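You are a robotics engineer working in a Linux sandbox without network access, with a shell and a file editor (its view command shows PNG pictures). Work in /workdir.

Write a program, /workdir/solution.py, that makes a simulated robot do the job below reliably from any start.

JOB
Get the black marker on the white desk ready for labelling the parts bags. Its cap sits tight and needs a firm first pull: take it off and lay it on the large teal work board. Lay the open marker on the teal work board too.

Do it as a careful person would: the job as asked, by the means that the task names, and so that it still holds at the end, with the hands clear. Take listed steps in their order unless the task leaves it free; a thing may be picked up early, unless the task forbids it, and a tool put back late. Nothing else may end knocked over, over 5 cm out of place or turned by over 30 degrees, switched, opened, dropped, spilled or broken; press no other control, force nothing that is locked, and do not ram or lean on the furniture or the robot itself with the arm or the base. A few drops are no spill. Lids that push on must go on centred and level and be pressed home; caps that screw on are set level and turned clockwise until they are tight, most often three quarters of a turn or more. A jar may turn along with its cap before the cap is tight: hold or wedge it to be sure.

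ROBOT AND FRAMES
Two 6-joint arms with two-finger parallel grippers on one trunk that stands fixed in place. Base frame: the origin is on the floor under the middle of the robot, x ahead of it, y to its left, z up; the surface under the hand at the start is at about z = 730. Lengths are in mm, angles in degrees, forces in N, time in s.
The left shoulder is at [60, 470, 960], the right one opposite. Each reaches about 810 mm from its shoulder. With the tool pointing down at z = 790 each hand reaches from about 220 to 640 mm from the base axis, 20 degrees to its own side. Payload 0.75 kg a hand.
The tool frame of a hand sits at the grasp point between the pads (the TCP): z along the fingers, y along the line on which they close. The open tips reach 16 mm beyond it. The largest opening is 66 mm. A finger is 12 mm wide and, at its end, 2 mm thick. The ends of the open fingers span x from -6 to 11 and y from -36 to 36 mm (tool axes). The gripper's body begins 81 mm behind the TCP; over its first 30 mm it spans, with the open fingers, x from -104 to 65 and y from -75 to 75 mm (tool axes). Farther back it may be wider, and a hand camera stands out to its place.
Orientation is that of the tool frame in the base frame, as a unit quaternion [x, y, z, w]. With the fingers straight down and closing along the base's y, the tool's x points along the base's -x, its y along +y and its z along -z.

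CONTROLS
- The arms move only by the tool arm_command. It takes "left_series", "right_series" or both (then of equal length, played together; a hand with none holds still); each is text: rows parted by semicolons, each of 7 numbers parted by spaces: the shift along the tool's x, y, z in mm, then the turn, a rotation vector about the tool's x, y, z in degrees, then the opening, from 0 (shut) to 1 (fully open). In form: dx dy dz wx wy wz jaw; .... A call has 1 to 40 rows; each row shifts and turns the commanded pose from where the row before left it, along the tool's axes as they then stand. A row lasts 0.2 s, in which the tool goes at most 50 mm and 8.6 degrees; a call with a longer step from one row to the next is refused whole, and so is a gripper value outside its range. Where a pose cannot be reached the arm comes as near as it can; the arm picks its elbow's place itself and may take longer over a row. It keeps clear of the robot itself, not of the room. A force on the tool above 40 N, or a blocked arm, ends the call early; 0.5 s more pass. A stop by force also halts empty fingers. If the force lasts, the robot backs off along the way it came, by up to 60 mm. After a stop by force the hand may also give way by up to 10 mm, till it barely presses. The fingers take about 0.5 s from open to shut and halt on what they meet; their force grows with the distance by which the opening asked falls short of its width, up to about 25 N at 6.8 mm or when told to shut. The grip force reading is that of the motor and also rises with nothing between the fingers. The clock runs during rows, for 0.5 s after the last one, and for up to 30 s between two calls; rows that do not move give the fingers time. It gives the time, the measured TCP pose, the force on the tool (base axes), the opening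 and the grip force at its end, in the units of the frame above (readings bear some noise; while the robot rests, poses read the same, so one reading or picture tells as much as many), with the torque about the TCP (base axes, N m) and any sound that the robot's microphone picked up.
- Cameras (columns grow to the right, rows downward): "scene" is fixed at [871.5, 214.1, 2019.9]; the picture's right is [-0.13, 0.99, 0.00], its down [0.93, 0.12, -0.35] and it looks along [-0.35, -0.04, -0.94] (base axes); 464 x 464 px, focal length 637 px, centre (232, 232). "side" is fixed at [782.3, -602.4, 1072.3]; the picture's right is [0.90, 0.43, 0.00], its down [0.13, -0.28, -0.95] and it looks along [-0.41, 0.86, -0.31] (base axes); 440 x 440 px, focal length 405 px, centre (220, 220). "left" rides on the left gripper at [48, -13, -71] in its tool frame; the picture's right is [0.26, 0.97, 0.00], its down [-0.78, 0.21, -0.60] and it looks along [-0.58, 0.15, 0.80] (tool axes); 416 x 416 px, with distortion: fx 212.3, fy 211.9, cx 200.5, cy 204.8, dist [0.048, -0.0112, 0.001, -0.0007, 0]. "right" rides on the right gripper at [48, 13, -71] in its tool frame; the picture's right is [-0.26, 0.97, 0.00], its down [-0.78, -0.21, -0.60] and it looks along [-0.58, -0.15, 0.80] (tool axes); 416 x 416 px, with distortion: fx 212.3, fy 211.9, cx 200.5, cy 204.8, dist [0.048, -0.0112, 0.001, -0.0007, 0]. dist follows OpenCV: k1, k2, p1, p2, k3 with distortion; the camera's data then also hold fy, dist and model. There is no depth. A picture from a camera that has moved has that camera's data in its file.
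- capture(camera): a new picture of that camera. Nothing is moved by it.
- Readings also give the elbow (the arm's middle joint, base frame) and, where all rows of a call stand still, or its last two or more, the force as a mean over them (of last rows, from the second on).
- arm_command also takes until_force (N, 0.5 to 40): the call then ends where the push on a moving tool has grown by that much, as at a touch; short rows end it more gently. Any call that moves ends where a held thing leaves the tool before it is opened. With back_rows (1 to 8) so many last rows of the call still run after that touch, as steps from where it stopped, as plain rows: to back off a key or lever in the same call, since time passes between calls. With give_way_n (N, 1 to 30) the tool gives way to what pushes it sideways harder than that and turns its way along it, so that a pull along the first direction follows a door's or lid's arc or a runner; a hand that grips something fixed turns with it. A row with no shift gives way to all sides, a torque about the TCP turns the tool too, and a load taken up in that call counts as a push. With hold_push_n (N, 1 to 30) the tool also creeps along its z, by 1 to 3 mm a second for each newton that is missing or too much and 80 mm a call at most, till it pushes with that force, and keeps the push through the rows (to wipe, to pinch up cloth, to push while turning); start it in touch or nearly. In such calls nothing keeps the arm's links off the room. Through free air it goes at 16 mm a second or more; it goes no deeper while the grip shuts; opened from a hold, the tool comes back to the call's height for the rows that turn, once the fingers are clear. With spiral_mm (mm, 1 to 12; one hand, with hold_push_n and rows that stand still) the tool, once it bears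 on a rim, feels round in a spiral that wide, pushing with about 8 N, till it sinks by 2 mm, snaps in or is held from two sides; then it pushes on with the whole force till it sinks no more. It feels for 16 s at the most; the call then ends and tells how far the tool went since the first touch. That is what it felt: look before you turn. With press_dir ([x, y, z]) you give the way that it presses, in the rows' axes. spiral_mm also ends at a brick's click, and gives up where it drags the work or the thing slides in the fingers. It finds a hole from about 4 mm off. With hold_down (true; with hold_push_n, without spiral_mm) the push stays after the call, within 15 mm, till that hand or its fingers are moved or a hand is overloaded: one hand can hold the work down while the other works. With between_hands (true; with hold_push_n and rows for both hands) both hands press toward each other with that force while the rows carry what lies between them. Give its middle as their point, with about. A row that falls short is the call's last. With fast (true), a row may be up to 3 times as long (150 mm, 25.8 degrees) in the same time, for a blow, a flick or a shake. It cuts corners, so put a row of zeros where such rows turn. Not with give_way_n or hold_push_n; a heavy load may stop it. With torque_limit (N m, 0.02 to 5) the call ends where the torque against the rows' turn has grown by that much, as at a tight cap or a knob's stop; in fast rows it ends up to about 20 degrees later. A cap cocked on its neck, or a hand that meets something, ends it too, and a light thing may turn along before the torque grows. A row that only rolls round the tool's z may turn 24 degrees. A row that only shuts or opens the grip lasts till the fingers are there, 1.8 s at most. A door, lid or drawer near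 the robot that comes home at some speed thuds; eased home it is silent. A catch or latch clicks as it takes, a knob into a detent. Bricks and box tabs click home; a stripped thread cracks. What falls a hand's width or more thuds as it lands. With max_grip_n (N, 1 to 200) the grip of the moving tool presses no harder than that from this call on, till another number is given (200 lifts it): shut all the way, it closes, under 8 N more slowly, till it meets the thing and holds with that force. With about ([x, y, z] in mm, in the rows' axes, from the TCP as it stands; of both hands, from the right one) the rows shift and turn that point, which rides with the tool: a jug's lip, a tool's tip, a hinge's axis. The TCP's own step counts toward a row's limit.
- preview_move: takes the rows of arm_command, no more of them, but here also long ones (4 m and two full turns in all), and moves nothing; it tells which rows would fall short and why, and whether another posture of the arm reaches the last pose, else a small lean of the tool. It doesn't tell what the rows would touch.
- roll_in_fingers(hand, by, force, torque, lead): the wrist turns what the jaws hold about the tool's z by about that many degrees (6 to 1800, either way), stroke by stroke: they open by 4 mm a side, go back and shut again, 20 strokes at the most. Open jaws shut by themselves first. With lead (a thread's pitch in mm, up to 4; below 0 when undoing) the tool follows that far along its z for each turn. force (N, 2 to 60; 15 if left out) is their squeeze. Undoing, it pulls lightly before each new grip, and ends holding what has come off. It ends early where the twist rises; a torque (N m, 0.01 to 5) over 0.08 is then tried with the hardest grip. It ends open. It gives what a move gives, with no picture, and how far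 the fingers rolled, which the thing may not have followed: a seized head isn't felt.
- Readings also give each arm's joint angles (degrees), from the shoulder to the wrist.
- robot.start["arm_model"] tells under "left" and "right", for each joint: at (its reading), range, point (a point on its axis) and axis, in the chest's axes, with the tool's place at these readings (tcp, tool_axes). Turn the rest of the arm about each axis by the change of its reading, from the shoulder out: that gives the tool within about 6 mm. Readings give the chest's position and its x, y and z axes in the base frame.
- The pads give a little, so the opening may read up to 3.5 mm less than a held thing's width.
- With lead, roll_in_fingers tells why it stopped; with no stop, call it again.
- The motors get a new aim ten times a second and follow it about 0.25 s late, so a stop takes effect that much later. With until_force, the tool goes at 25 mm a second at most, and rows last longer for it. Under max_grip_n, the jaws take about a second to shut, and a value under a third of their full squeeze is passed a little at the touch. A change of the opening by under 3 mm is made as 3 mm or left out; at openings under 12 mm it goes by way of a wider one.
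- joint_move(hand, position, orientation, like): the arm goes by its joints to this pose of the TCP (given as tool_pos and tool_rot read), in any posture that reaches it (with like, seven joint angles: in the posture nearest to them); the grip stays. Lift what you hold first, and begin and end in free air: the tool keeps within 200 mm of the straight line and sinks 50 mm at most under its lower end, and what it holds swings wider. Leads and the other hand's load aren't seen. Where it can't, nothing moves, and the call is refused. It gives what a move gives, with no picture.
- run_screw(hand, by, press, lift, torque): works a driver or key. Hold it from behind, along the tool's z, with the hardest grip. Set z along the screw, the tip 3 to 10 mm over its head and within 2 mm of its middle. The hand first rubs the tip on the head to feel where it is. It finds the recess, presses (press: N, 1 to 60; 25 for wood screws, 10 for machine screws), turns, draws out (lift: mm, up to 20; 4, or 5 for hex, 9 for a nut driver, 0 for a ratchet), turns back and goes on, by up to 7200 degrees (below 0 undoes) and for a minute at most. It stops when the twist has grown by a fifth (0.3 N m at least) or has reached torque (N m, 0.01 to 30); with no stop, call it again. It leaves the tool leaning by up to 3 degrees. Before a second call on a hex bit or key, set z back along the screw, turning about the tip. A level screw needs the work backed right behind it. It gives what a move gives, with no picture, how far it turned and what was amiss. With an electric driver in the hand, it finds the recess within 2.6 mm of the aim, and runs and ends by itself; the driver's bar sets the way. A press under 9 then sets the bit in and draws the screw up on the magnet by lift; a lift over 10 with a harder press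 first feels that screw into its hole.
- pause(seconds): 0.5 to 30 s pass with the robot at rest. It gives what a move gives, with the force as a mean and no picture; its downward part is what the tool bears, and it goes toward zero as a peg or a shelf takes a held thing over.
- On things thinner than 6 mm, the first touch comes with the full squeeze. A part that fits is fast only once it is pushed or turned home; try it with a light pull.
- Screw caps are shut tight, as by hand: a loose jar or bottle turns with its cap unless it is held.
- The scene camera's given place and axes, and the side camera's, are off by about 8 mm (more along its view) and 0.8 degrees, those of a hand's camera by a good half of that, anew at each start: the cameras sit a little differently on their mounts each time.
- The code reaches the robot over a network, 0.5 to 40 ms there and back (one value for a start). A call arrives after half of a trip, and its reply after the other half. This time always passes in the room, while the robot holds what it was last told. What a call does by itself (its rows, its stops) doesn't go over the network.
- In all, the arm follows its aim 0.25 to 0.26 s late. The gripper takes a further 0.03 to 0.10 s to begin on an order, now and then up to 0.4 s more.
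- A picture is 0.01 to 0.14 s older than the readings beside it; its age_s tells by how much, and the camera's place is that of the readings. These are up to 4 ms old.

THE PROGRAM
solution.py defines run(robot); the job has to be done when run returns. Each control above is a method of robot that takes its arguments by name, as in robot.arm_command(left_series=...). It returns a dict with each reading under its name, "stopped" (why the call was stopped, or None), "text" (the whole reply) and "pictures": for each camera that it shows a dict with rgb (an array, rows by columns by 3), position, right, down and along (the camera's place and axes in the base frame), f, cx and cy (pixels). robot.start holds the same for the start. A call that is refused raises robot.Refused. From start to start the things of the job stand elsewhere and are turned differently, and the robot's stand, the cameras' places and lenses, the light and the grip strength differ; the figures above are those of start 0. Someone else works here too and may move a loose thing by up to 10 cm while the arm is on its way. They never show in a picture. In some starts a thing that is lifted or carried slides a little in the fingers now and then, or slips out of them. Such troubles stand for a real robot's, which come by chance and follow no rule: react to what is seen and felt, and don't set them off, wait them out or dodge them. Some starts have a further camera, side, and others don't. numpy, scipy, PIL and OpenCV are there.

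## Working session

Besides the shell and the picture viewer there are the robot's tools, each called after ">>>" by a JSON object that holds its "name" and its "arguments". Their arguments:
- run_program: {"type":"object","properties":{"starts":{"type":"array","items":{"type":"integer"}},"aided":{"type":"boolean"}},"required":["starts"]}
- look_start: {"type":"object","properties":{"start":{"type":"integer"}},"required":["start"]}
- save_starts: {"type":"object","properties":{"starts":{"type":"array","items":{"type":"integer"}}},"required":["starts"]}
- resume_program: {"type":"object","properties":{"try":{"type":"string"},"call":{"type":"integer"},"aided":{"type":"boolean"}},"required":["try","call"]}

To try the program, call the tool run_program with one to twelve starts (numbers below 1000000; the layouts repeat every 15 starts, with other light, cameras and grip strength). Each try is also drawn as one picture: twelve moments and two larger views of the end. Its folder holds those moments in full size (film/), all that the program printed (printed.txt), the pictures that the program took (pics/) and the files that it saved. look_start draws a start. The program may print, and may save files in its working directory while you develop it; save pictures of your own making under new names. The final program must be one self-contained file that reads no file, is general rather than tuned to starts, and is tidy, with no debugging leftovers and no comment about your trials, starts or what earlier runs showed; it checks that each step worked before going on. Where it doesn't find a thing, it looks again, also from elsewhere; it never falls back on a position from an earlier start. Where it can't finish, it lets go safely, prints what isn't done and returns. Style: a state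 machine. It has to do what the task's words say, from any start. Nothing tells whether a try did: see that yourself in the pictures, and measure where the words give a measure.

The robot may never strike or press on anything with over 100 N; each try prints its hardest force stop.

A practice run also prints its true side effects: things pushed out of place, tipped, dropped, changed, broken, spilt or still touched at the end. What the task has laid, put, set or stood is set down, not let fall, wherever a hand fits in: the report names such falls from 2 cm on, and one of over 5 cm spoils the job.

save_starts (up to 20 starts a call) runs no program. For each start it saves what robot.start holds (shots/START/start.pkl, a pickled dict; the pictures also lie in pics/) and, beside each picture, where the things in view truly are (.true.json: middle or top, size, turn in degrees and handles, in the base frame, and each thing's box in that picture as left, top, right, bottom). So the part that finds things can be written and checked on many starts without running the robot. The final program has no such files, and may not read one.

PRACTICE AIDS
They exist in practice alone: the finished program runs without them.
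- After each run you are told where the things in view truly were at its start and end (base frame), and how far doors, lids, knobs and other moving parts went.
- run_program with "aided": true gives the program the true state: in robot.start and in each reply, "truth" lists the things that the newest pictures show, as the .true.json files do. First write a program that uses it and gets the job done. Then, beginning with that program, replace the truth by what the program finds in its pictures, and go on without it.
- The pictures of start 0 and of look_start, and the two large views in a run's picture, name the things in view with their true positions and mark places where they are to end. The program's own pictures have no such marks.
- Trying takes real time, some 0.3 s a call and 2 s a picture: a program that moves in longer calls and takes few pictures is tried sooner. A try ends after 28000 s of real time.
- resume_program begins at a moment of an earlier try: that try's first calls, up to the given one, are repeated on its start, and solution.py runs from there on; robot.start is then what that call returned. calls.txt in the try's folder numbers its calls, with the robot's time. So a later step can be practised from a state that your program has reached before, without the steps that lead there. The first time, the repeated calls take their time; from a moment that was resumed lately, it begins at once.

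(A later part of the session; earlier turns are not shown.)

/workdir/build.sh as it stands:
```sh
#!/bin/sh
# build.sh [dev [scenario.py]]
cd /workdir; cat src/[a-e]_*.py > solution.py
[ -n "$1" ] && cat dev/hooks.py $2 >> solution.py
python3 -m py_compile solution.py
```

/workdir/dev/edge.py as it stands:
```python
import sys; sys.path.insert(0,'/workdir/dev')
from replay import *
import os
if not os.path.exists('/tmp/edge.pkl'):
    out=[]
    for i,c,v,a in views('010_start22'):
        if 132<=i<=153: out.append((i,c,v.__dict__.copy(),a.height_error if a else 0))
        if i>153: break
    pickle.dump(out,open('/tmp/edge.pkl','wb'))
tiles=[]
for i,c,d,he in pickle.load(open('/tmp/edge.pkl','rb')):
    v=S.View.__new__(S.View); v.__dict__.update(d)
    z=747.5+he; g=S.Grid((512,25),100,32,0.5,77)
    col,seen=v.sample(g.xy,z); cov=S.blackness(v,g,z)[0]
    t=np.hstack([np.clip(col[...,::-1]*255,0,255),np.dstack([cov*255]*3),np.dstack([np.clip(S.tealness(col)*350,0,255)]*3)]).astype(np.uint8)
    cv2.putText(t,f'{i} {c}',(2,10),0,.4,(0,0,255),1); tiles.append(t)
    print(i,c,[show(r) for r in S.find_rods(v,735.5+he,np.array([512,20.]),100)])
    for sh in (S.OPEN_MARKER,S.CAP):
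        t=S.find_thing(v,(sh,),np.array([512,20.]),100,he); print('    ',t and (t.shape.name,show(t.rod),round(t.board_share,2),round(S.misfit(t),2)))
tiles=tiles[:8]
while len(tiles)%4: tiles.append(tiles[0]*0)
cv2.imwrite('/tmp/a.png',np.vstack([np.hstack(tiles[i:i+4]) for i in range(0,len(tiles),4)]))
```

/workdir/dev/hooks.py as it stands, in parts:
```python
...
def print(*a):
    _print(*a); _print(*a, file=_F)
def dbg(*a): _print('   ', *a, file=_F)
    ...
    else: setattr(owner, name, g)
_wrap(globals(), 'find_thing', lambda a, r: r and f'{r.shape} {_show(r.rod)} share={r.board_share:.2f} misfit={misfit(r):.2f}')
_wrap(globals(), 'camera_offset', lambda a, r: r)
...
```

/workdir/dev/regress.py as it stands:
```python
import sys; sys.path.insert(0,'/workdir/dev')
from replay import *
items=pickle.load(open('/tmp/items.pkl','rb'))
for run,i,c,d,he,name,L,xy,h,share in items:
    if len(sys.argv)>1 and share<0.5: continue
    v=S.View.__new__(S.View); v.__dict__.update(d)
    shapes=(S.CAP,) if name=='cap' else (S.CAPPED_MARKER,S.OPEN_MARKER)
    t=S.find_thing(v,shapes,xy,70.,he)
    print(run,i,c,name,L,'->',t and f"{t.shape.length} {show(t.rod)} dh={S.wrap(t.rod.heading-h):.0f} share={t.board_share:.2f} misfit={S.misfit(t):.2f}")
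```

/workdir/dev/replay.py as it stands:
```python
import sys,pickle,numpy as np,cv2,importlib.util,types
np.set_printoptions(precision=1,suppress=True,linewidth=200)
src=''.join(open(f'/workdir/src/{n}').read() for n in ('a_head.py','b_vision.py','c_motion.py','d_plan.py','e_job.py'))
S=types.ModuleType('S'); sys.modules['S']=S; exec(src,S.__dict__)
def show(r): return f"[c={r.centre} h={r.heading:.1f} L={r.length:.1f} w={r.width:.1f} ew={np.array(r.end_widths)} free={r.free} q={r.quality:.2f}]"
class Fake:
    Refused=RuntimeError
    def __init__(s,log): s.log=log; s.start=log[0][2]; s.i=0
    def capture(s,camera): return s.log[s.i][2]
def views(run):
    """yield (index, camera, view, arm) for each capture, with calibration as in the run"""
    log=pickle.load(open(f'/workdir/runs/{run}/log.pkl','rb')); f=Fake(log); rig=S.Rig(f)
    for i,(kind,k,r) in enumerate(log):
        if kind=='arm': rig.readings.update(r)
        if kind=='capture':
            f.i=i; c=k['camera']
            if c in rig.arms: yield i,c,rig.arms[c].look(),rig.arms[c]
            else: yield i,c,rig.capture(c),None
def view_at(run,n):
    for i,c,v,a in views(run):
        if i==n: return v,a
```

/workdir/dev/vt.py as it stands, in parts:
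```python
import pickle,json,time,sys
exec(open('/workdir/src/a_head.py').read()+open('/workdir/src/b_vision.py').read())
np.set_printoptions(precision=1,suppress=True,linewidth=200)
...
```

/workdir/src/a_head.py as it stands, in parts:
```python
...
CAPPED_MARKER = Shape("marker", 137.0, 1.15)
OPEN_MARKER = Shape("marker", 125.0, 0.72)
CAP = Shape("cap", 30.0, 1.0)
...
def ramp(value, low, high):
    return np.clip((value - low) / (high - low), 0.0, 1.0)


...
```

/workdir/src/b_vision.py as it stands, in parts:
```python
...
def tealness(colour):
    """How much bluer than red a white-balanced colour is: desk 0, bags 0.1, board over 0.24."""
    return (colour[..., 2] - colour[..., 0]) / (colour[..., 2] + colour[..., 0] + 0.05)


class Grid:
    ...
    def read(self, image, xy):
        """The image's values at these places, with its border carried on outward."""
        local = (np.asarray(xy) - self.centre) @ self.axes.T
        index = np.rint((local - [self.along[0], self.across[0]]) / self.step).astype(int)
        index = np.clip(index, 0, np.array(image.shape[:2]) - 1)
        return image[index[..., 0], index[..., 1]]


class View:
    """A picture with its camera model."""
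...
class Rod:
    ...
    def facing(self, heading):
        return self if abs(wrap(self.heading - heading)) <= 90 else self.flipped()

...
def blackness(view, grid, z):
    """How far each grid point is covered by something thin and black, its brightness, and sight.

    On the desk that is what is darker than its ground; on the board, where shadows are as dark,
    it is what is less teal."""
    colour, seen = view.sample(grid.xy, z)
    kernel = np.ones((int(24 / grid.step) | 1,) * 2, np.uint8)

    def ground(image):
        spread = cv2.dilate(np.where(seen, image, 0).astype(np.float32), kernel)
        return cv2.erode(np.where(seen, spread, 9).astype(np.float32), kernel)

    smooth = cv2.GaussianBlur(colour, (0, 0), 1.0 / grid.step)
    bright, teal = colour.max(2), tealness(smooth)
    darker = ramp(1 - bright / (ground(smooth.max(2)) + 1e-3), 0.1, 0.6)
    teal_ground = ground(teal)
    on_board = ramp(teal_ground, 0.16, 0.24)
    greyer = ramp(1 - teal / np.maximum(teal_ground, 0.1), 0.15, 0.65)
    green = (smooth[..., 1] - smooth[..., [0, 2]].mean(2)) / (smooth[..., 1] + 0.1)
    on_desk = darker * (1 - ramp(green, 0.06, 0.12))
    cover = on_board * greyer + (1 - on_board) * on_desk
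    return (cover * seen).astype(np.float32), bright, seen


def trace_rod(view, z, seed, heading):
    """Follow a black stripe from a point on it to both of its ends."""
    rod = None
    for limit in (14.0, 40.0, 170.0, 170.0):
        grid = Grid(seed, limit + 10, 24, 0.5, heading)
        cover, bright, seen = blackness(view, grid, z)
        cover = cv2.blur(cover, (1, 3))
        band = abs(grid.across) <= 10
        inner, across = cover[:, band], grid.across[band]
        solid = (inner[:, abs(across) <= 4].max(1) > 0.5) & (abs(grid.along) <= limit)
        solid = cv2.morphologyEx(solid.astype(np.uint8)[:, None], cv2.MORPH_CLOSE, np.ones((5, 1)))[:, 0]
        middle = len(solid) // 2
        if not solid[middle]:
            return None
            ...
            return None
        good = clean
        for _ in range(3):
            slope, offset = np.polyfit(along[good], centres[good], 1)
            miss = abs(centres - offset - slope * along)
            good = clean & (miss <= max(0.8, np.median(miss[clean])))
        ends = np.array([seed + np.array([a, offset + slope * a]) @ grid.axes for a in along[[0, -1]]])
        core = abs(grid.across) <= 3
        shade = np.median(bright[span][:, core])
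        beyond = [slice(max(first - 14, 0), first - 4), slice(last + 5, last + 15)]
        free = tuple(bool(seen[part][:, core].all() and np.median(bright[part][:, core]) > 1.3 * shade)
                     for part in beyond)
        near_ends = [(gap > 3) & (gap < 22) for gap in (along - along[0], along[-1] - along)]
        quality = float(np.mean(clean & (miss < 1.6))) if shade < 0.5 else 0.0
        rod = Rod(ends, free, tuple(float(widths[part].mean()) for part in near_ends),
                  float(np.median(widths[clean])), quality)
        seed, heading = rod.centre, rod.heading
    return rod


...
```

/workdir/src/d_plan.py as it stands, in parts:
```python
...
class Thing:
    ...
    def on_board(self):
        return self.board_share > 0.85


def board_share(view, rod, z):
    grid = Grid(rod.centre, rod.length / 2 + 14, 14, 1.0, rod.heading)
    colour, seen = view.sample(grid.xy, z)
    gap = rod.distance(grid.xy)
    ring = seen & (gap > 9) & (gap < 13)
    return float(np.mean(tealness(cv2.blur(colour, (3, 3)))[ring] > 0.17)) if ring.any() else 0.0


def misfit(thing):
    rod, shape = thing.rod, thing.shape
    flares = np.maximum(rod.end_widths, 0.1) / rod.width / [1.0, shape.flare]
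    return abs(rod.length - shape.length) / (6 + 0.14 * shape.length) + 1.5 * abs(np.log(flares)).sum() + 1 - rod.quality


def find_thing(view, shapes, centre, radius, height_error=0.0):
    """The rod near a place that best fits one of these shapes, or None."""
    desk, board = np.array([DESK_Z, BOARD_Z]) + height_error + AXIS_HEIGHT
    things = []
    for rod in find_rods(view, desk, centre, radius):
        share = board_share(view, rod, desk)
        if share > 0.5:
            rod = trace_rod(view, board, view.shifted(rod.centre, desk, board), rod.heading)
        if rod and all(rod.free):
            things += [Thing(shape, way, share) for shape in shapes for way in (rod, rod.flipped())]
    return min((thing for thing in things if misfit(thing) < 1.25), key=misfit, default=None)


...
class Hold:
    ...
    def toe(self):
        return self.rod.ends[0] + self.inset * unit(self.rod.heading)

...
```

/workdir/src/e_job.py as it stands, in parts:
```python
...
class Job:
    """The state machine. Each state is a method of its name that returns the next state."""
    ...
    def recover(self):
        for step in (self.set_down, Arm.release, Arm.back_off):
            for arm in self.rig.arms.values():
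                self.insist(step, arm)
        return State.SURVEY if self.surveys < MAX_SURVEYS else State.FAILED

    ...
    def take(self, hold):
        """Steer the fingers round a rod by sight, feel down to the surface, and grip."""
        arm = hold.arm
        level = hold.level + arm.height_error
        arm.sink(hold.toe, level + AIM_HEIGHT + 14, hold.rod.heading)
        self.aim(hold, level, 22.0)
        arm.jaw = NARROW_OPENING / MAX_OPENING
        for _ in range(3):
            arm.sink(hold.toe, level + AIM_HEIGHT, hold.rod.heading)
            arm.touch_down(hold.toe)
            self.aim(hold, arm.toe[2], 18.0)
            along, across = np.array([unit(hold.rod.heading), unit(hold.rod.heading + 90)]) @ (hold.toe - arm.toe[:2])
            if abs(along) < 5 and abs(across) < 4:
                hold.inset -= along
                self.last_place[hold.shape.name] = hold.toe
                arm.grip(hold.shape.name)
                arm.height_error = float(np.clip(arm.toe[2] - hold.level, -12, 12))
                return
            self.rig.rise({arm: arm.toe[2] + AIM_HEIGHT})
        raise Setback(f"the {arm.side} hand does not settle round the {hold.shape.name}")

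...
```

View /tmp/a.png

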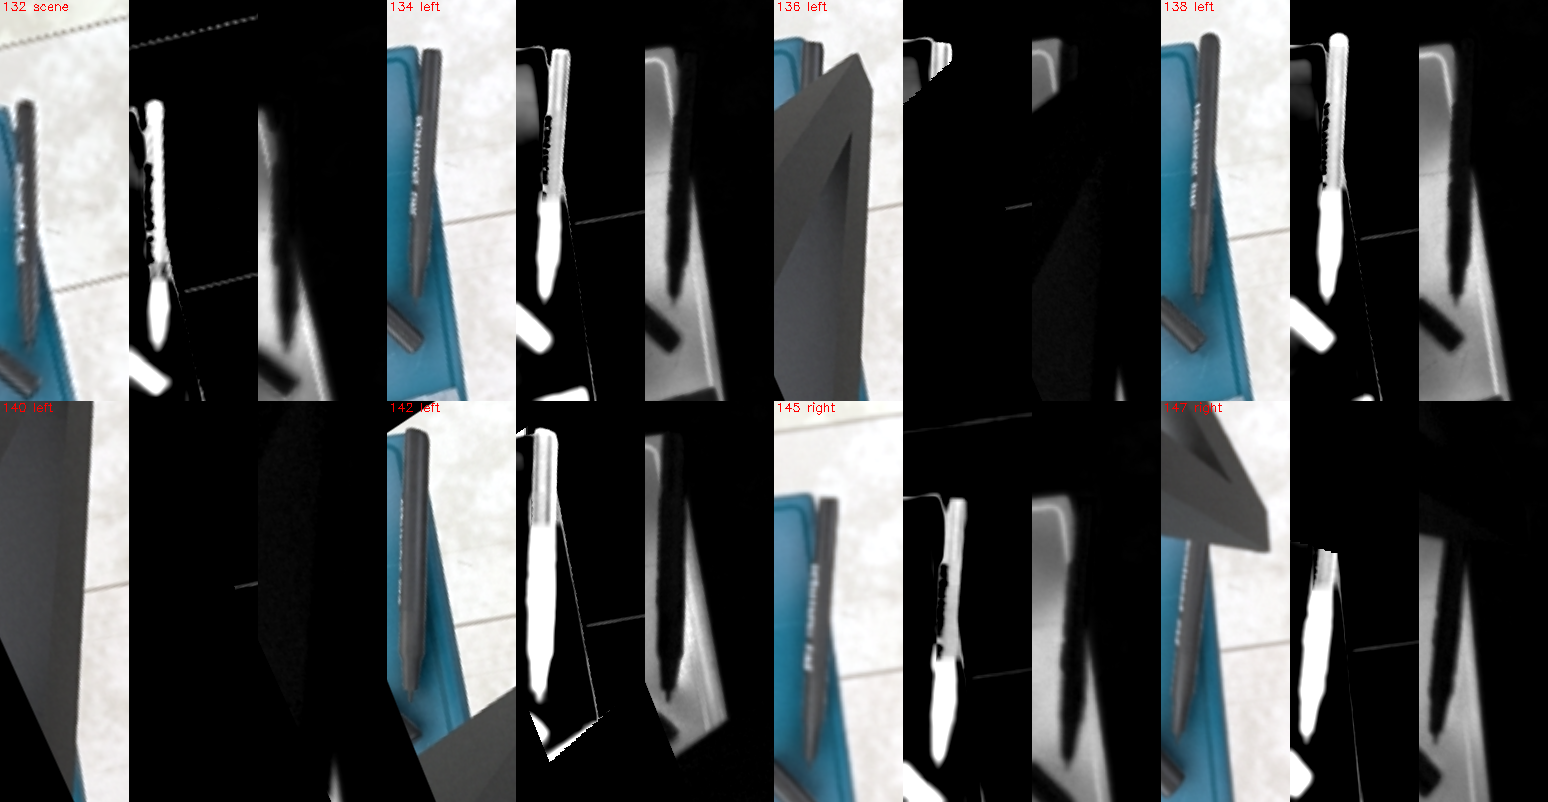

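```bash
cd /workdir && python3 - <<'EOF'
p='/workdir/src/b_vision.py'; s=open(p).read()
s=s.replace("something thin and black, its brightness, and sight.","something thin and black, its colour, and sight.")
s=s.replace('''    bright, teal = colour.max(2), tealness(smooth)
    darker = ramp(1 - bright / (ground(smooth.max(2)) + 1e-3), 0.1, 0.6)
''','''    teal = tealness(smooth)
    darker = ramp(1 - colour.max(2) / (ground(smooth.max(2)) + 1e-3), 0.1, 0.6)
''')
s=s.replace("return (cover * seen).astype(np.float32), bright, seen","return (cover * seen).astype(np.float32), colour, seen")
s=s.replace("cover, bright, seen = blackness(view, grid, z)","cover, colour, seen = blackness(view, grid, z)")
s=s.replace('''        shade = np.median(bright[span][:, core])
        beyond = [slice(max(first - 14, 0), first - 4), slice(last + 5, last + 15)]
        free = tuple(bool(seen[part][:, core].all() and np.median(bright[part][:, core]) > 1.3 * shade)
                     for part in beyond)
''','''        shade = np.median(colour[span, core].max(2))
        bare = (colour.max(2) > 1.3 * shade) | (tealness(colour) > 0.17)
        beyond = [slice(max(first - 14, 0), first - 4), slice(last + 5, last + 15)]
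        free = tuple(bool(seen[part, core].all() and bare[part, core].mean() > 0.45) for part in beyond)
''')
open(p,'w').write(s)
p='/workdir/src/d_plan.py'; s=open(p).read()
old=s[s.index("def misfit(thing):"):s.index("def find_thing(")]
s=s.replace(old,'')
s=s.replace('''        return self.board_share > 0.85

''','''        return self.board_share > 0.85

    @property
    def on_desk(self):
        return self.board_share < 0.15

    @property
    def size_misfit(self):
        return abs(self.rod.length - self.shape.length) / (6 + 0.14 * self.shape.length) + 1 - self.rod.quality

    @property
    def misfit(self):
        flares = np.maximum(self.rod.end_widths, 0.1) / self.rod.width / [1.0, self.shape.flare]
        return self.size_misfit + 1.5 * abs(np.log(flares)).sum()

''')
s=s.replace("    return min((thing for thing in things if misfit(thing) < 1.25), key=misfit, default=None)",
"    return min((thing for thing in things if thing.size_misfit < 1.1), key=lambda thing: thing.misfit, default=None)")
open(p,'w').write(s)
p='/workdir/src/e_job.py'; s=open(p).read()
s=s.replace("""                arm.height_error = float(np.clip(arm.toe[2] - hold.level, -12, 12))
""","""                if self.thing.on_desk or self.thing.on_board:
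                    arm.height_error = float(np.clip(arm.toe[2] - hold.level, -12, 12))
""")
open(p,'w').write(s)
EOF
sed -i 's/S\.misfit(t)/t.misfit/' dev/edge.py dev/regress.py; sed -i 's/misfit={misfit(r):.2f}/misfit={r.misfit:.2f}/' dev/hooks.py; python3 dev/edge.py | grep -v '^1' | cut -c1-160;  python3 dev/regress.py | awk '{print $5,$7,$NF}' | awk '{k=$1" "$2; n[k]++; split($3,a,"="); if(a[2]>m[k]) m[k]=a[2]} END{for(k in n) print k,n[k],m[k]}'; grep -n "held thing" runs/010_start22/calls.txt | cut -c1-200; sed -n '1,3p;138,146p' runs/010_start22/calls.txt | cut -c1-120
```

```text
     ('marker', '[c=[532.2  32.4] h=79.3 L=124.0 w=8.2 ew=[9.6 9. ] free=(True, True) q=0.88]', 0.52, np.float64(1.05))
     ('cap', '[c=[556.6 103.3] h=130.9 L=28.5 w=11.7 ew=[11.9 11.9] free=(True, True) q=0.97]', 1.0, np.float64(0.23))
     ('marker', '[c=[522.6   9.4] h=73.9 L=125.5 w=8.9 ew=[9.2 8.8] free=(True, True) q=0.97]', 0.6, np.float64(0.56))
     ('cap', '[c=[553.   80.5] h=125.0 L=29.5 w=12.1 ew=[12.2 12. ] free=(True, True) q=0.98]', 1.0, np.float64(0.09))
     None
     None
     ('marker', '[c=[518.6   6.3] h=74.6 L=134.0 w=9.2 ew=[9.8 8.8] free=(True, True) q=0.97]', 0.58, np.float64(0.94))
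     ('cap', '[c=[549.7  80.2] h=125.5 L=31.5 w=12.0 ew=[12.2 12.1] free=(True, True) q=0.98]', 1.0, np.float64(0.2))
     None
     None
     None
     None
     ('marker', '[c=[524.7  37.3] h=-106.4 L=133.0 w=8.3 ew=[9.1 8.3] free=(True, True) q=0.96]', 0.63, np.float64(1.0))
     None
     None
     ('cap', '[c=[565.1  96.6] h=120.8 L=33.0 w=14.9 ew=[15.  15.1] free=(True, True) q=0.97]', 1.0, np.float64(0.34))
     None
     None
     None
     None
     None
     None
137.0 137.0 28 0.73
128.0 125.0 23 0.61
30.0 30.0 23 0.47
1 3.2 s arm_command
2 6.3 s arm_command
3 6.3 s capture
138 124.0 s capture
139 126.9 s arm_command
140 127.0 s capture
141 129.7 s arm_command
142 129.7 s capture
143 132.3 s arm_command
144 135.7 s arm_command
145 135.7 s capture
146 137.7 s arm_command
```

```bash
cd /workdir && cat > /tmp/t.py <<'EOF'
import sys; sys.path.insert(0,'/workdir/dev')
from replay import *
import replay
items=pickle.load(open('/tmp/items.pkl','rb'))
for i,c,d,he in pickle.load(open('/tmp/edge.pkl','rb')):
    if i in (132,134,138,145): items.append(('edge',i,c,d,he,'marker',128.,np.array([522.,20]),75.,0.6))
for win in ('(gap > 3) & (gap < 22)','(gap > 2) & (gap < 15)','(gap > 1) & (gap < 11)'):
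    exec(replay.src.replace('(gap > 3) & (gap < 22)',win),S.__dict__)
    res={}
    for run,i,c,d,he,name,L,xy,h,share in items:
        if name=='cap': continue
        v=S.View.__new__(S.View); v.__dict__.update(d)
        t=S.find_thing(v,(S.CAPPED_MARKER if L==137 else S.OPEN_MARKER,),xy,60.,he)
        r=t.rod.facing(h); res.setdefault((L,c=='scene',run=='edge'),[]).append(np.array(r.end_widths)/r.width)
    print(win)
    for k,a in res.items():
        a=np.array(a); q=a[:,1]/a[:,0]; print('  ',k,len(a),'tail %.2f front %.2f  ratio %.2f..%.2f'%(*a.mean(0),q.min(),q.max()))
EOF
python3 /tmp/t.py
```

```text
(gap > 3) & (gap < 22)
   (137.0, True, False) 13 tail 0.98 front 1.18  ratio 1.15..1.31
   (137.0, False, False) 15 tail 0.97 front 1.14  ratio 1.13..1.27
   (128.0, False, False) 11 tail 0.99 front 0.73  ratio 0.67..0.80
   (128.0, True, False) 12 tail 0.99 front 0.73  ratio 0.62..0.88
   (128.0, True, True) 1 tail 1.18 front 1.11  ratio 0.94..0.94
   (128.0, False, True) 3 tail 1.03 front 1.01  ratio 0.90..1.10
(gap > 2) & (gap < 15)
   (137.0, True, False) 13 tail 0.97 front 1.18  ratio 1.15..1.30
   (137.0, False, False) 15 tail 0.97 front 1.13  ratio 1.13..1.25
   (128.0, False, False) 11 tail 0.99 front 0.62  ratio 0.55..0.73
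   (128.0, True, False) 12 tail 0.97 front 0.62  ratio 0.50..0.79
   (128.0, True, True) 1 tail 1.22 front 0.97  ratio 0.80..0.80
   (128.0, False, True) 3 tail 1.06 front 0.88  ratio 0.77..0.94
(gap > 1) & (gap < 11)
   (137.0, True, False) 13 tail 0.96 front 1.17  ratio 1.16..1.30
   (137.0, False, False) 15 tail 0.96 front 1.11  ratio 1.11..1.23
   (128.0, False, False) 11 tail 0.97 front 0.56  ratio 0.46..0.68
   (128.0, True, False) 12 tail 0.93 front 0.54  ratio 0.43..0.77
   (128.0, True, True) 1 tail 1.26 front 0.84  ratio 0.67..0.67
   (128.0, False, True) 3 tail 1.07 front 0.79  ratio 0.68..0.83
```

```bash
cd /workdir && sed -i 's/(gap > 3) & (gap < 22)/(gap > 2) \& (gap < 13)/' src/b_vision.py && sed -i 's/Shape("marker", 125.0, 0.72)/Shape("marker", 125.0, 0.6)/' src/a_head.py && cat > dev/s_resume.py <<'EOF'
def scenario(robot):
    dbg(list(robot.start.keys()))
    job = Job(robot)
    job.marker_shapes = (OPEN_MARKER,)
    job.last_place = {"marker": np.array([516., -19.]), "cap": np.array([550., 90.])}
    for a in job.rig.arms.values():
        a.height_error = 7.0
        a.jaw = a.opening / 66
    job.recover()
    job.run()
EOF
./build.sh dev dev/s_resume.py; sed -n '120,124p' runs/010_start22/calls.txt
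```

```text
120 101.9 s arm_command
121 102.8 s arm_command
122 104.5 s arm_command
123 105.7 s arm_command
124 106.8 s arm_command
```

>>> {"name": "resume_program", "arguments": {"try": "010_start22", "call": 122}}

```text
start 22: the program ran to its end; ended at 166 s after 67 calls; force stops 0; side effects: none; picture: runs/011_start22/film.png
truly, at the start (base frame, mm): black marker middle [441.0, 14.0, 735.0], turned 0.0 degrees; work board middle [688.0, 178.0, 736.0], turned 89.0 degrees; open plastic bag middle [550.0, 355.0, 789.0]; small plastic bag middle [558.0, 248.0, 744.0]; marker cap middle [441.0, 72.0, 736.0], turned 0.0 degrees; small plastic bag middle [563.0, 165.0, 744.0]; remote back cover middle [580.0, -135.0, 742.0], turned 170.0 degrees; car remote middle [587.0, -136.0, 735.0], turned 170.0 degrees; remote back cover middle [610.0, -225.0, 742.0], turned -170.0 degrees; car remote middle [617.0, -224.0, 735.0], turned -170.0 degrees; bag of spare parts middle [750.0, 328.0, 772.0]; remote back cover middle [675.0, -115.0, 742.0], turned 94.0 degrees; new remote shell middle [675.0, -122.0, 735.0], turned 94.0 degrees; coin cell middle [542.0, -365.0, 736.0], turned -90.0 degrees; plastic job tag middle [682.0, -230.0, 731.0], turned -94.0 degrees; coin cell middle [539.0, -395.0, 736.0], turned -90.0 degrees
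truly, at the end (base frame, mm): black marker middle [593.0, 36.0, 747.0], turned -33.0 degrees; work board middle [689.0, 178.0, 736.0], turned 89.0 degrees; open plastic bag middle [550.0, 355.0, 789.0]; coin cell middle [542.0, -365.0, 736.0], turned -90.0 degrees; small plastic bag middle [558.0, 248.0, 744.0]; coin cell middle [539.0, -395.0, 736.0], turned -90.0 degrees; cell tray middle [540.0, -395.0, 733.0], turned 90.0 degrees; coin cell middle [542.0, -425.0, 736.0], turned -90.0 degrees; small plastic bag middle [563.0, 165.0, 744.0]; remote back cover middle [610.0, -225.0, 742.0], turned -170.0 degrees; marker cap middle [542.0, 88.0, 748.0], turned 36.0 degrees; remote back cover middle [580.0, -135.0, 742.0], turned 170.0 degrees; car remote middle [617.0, -224.0, 735.0], turned -170.0 degrees; car remote middle [587.0, -136.0, 735.0], turned 170.0 degrees; signal tester button middle [686.0, -325.0, 755.0], slid to -0.0 (shut 0.0, open 2.0); signal tester middle [680.0, -325.0, 741.0], turned -90.0 degrees
truly, parts that move: signal tester button slides from 0 (shut) to 2 (open) mm: -0 at the start, -0 to -0 on the way, -0 at the end
SURVEY
INSPECT
MOVE_THING
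SURVEY
Done: the cap and the open marker lie on the work board.
```

```bash
cd /workdir && ./build.sh dev
```

```text
(no output)
```

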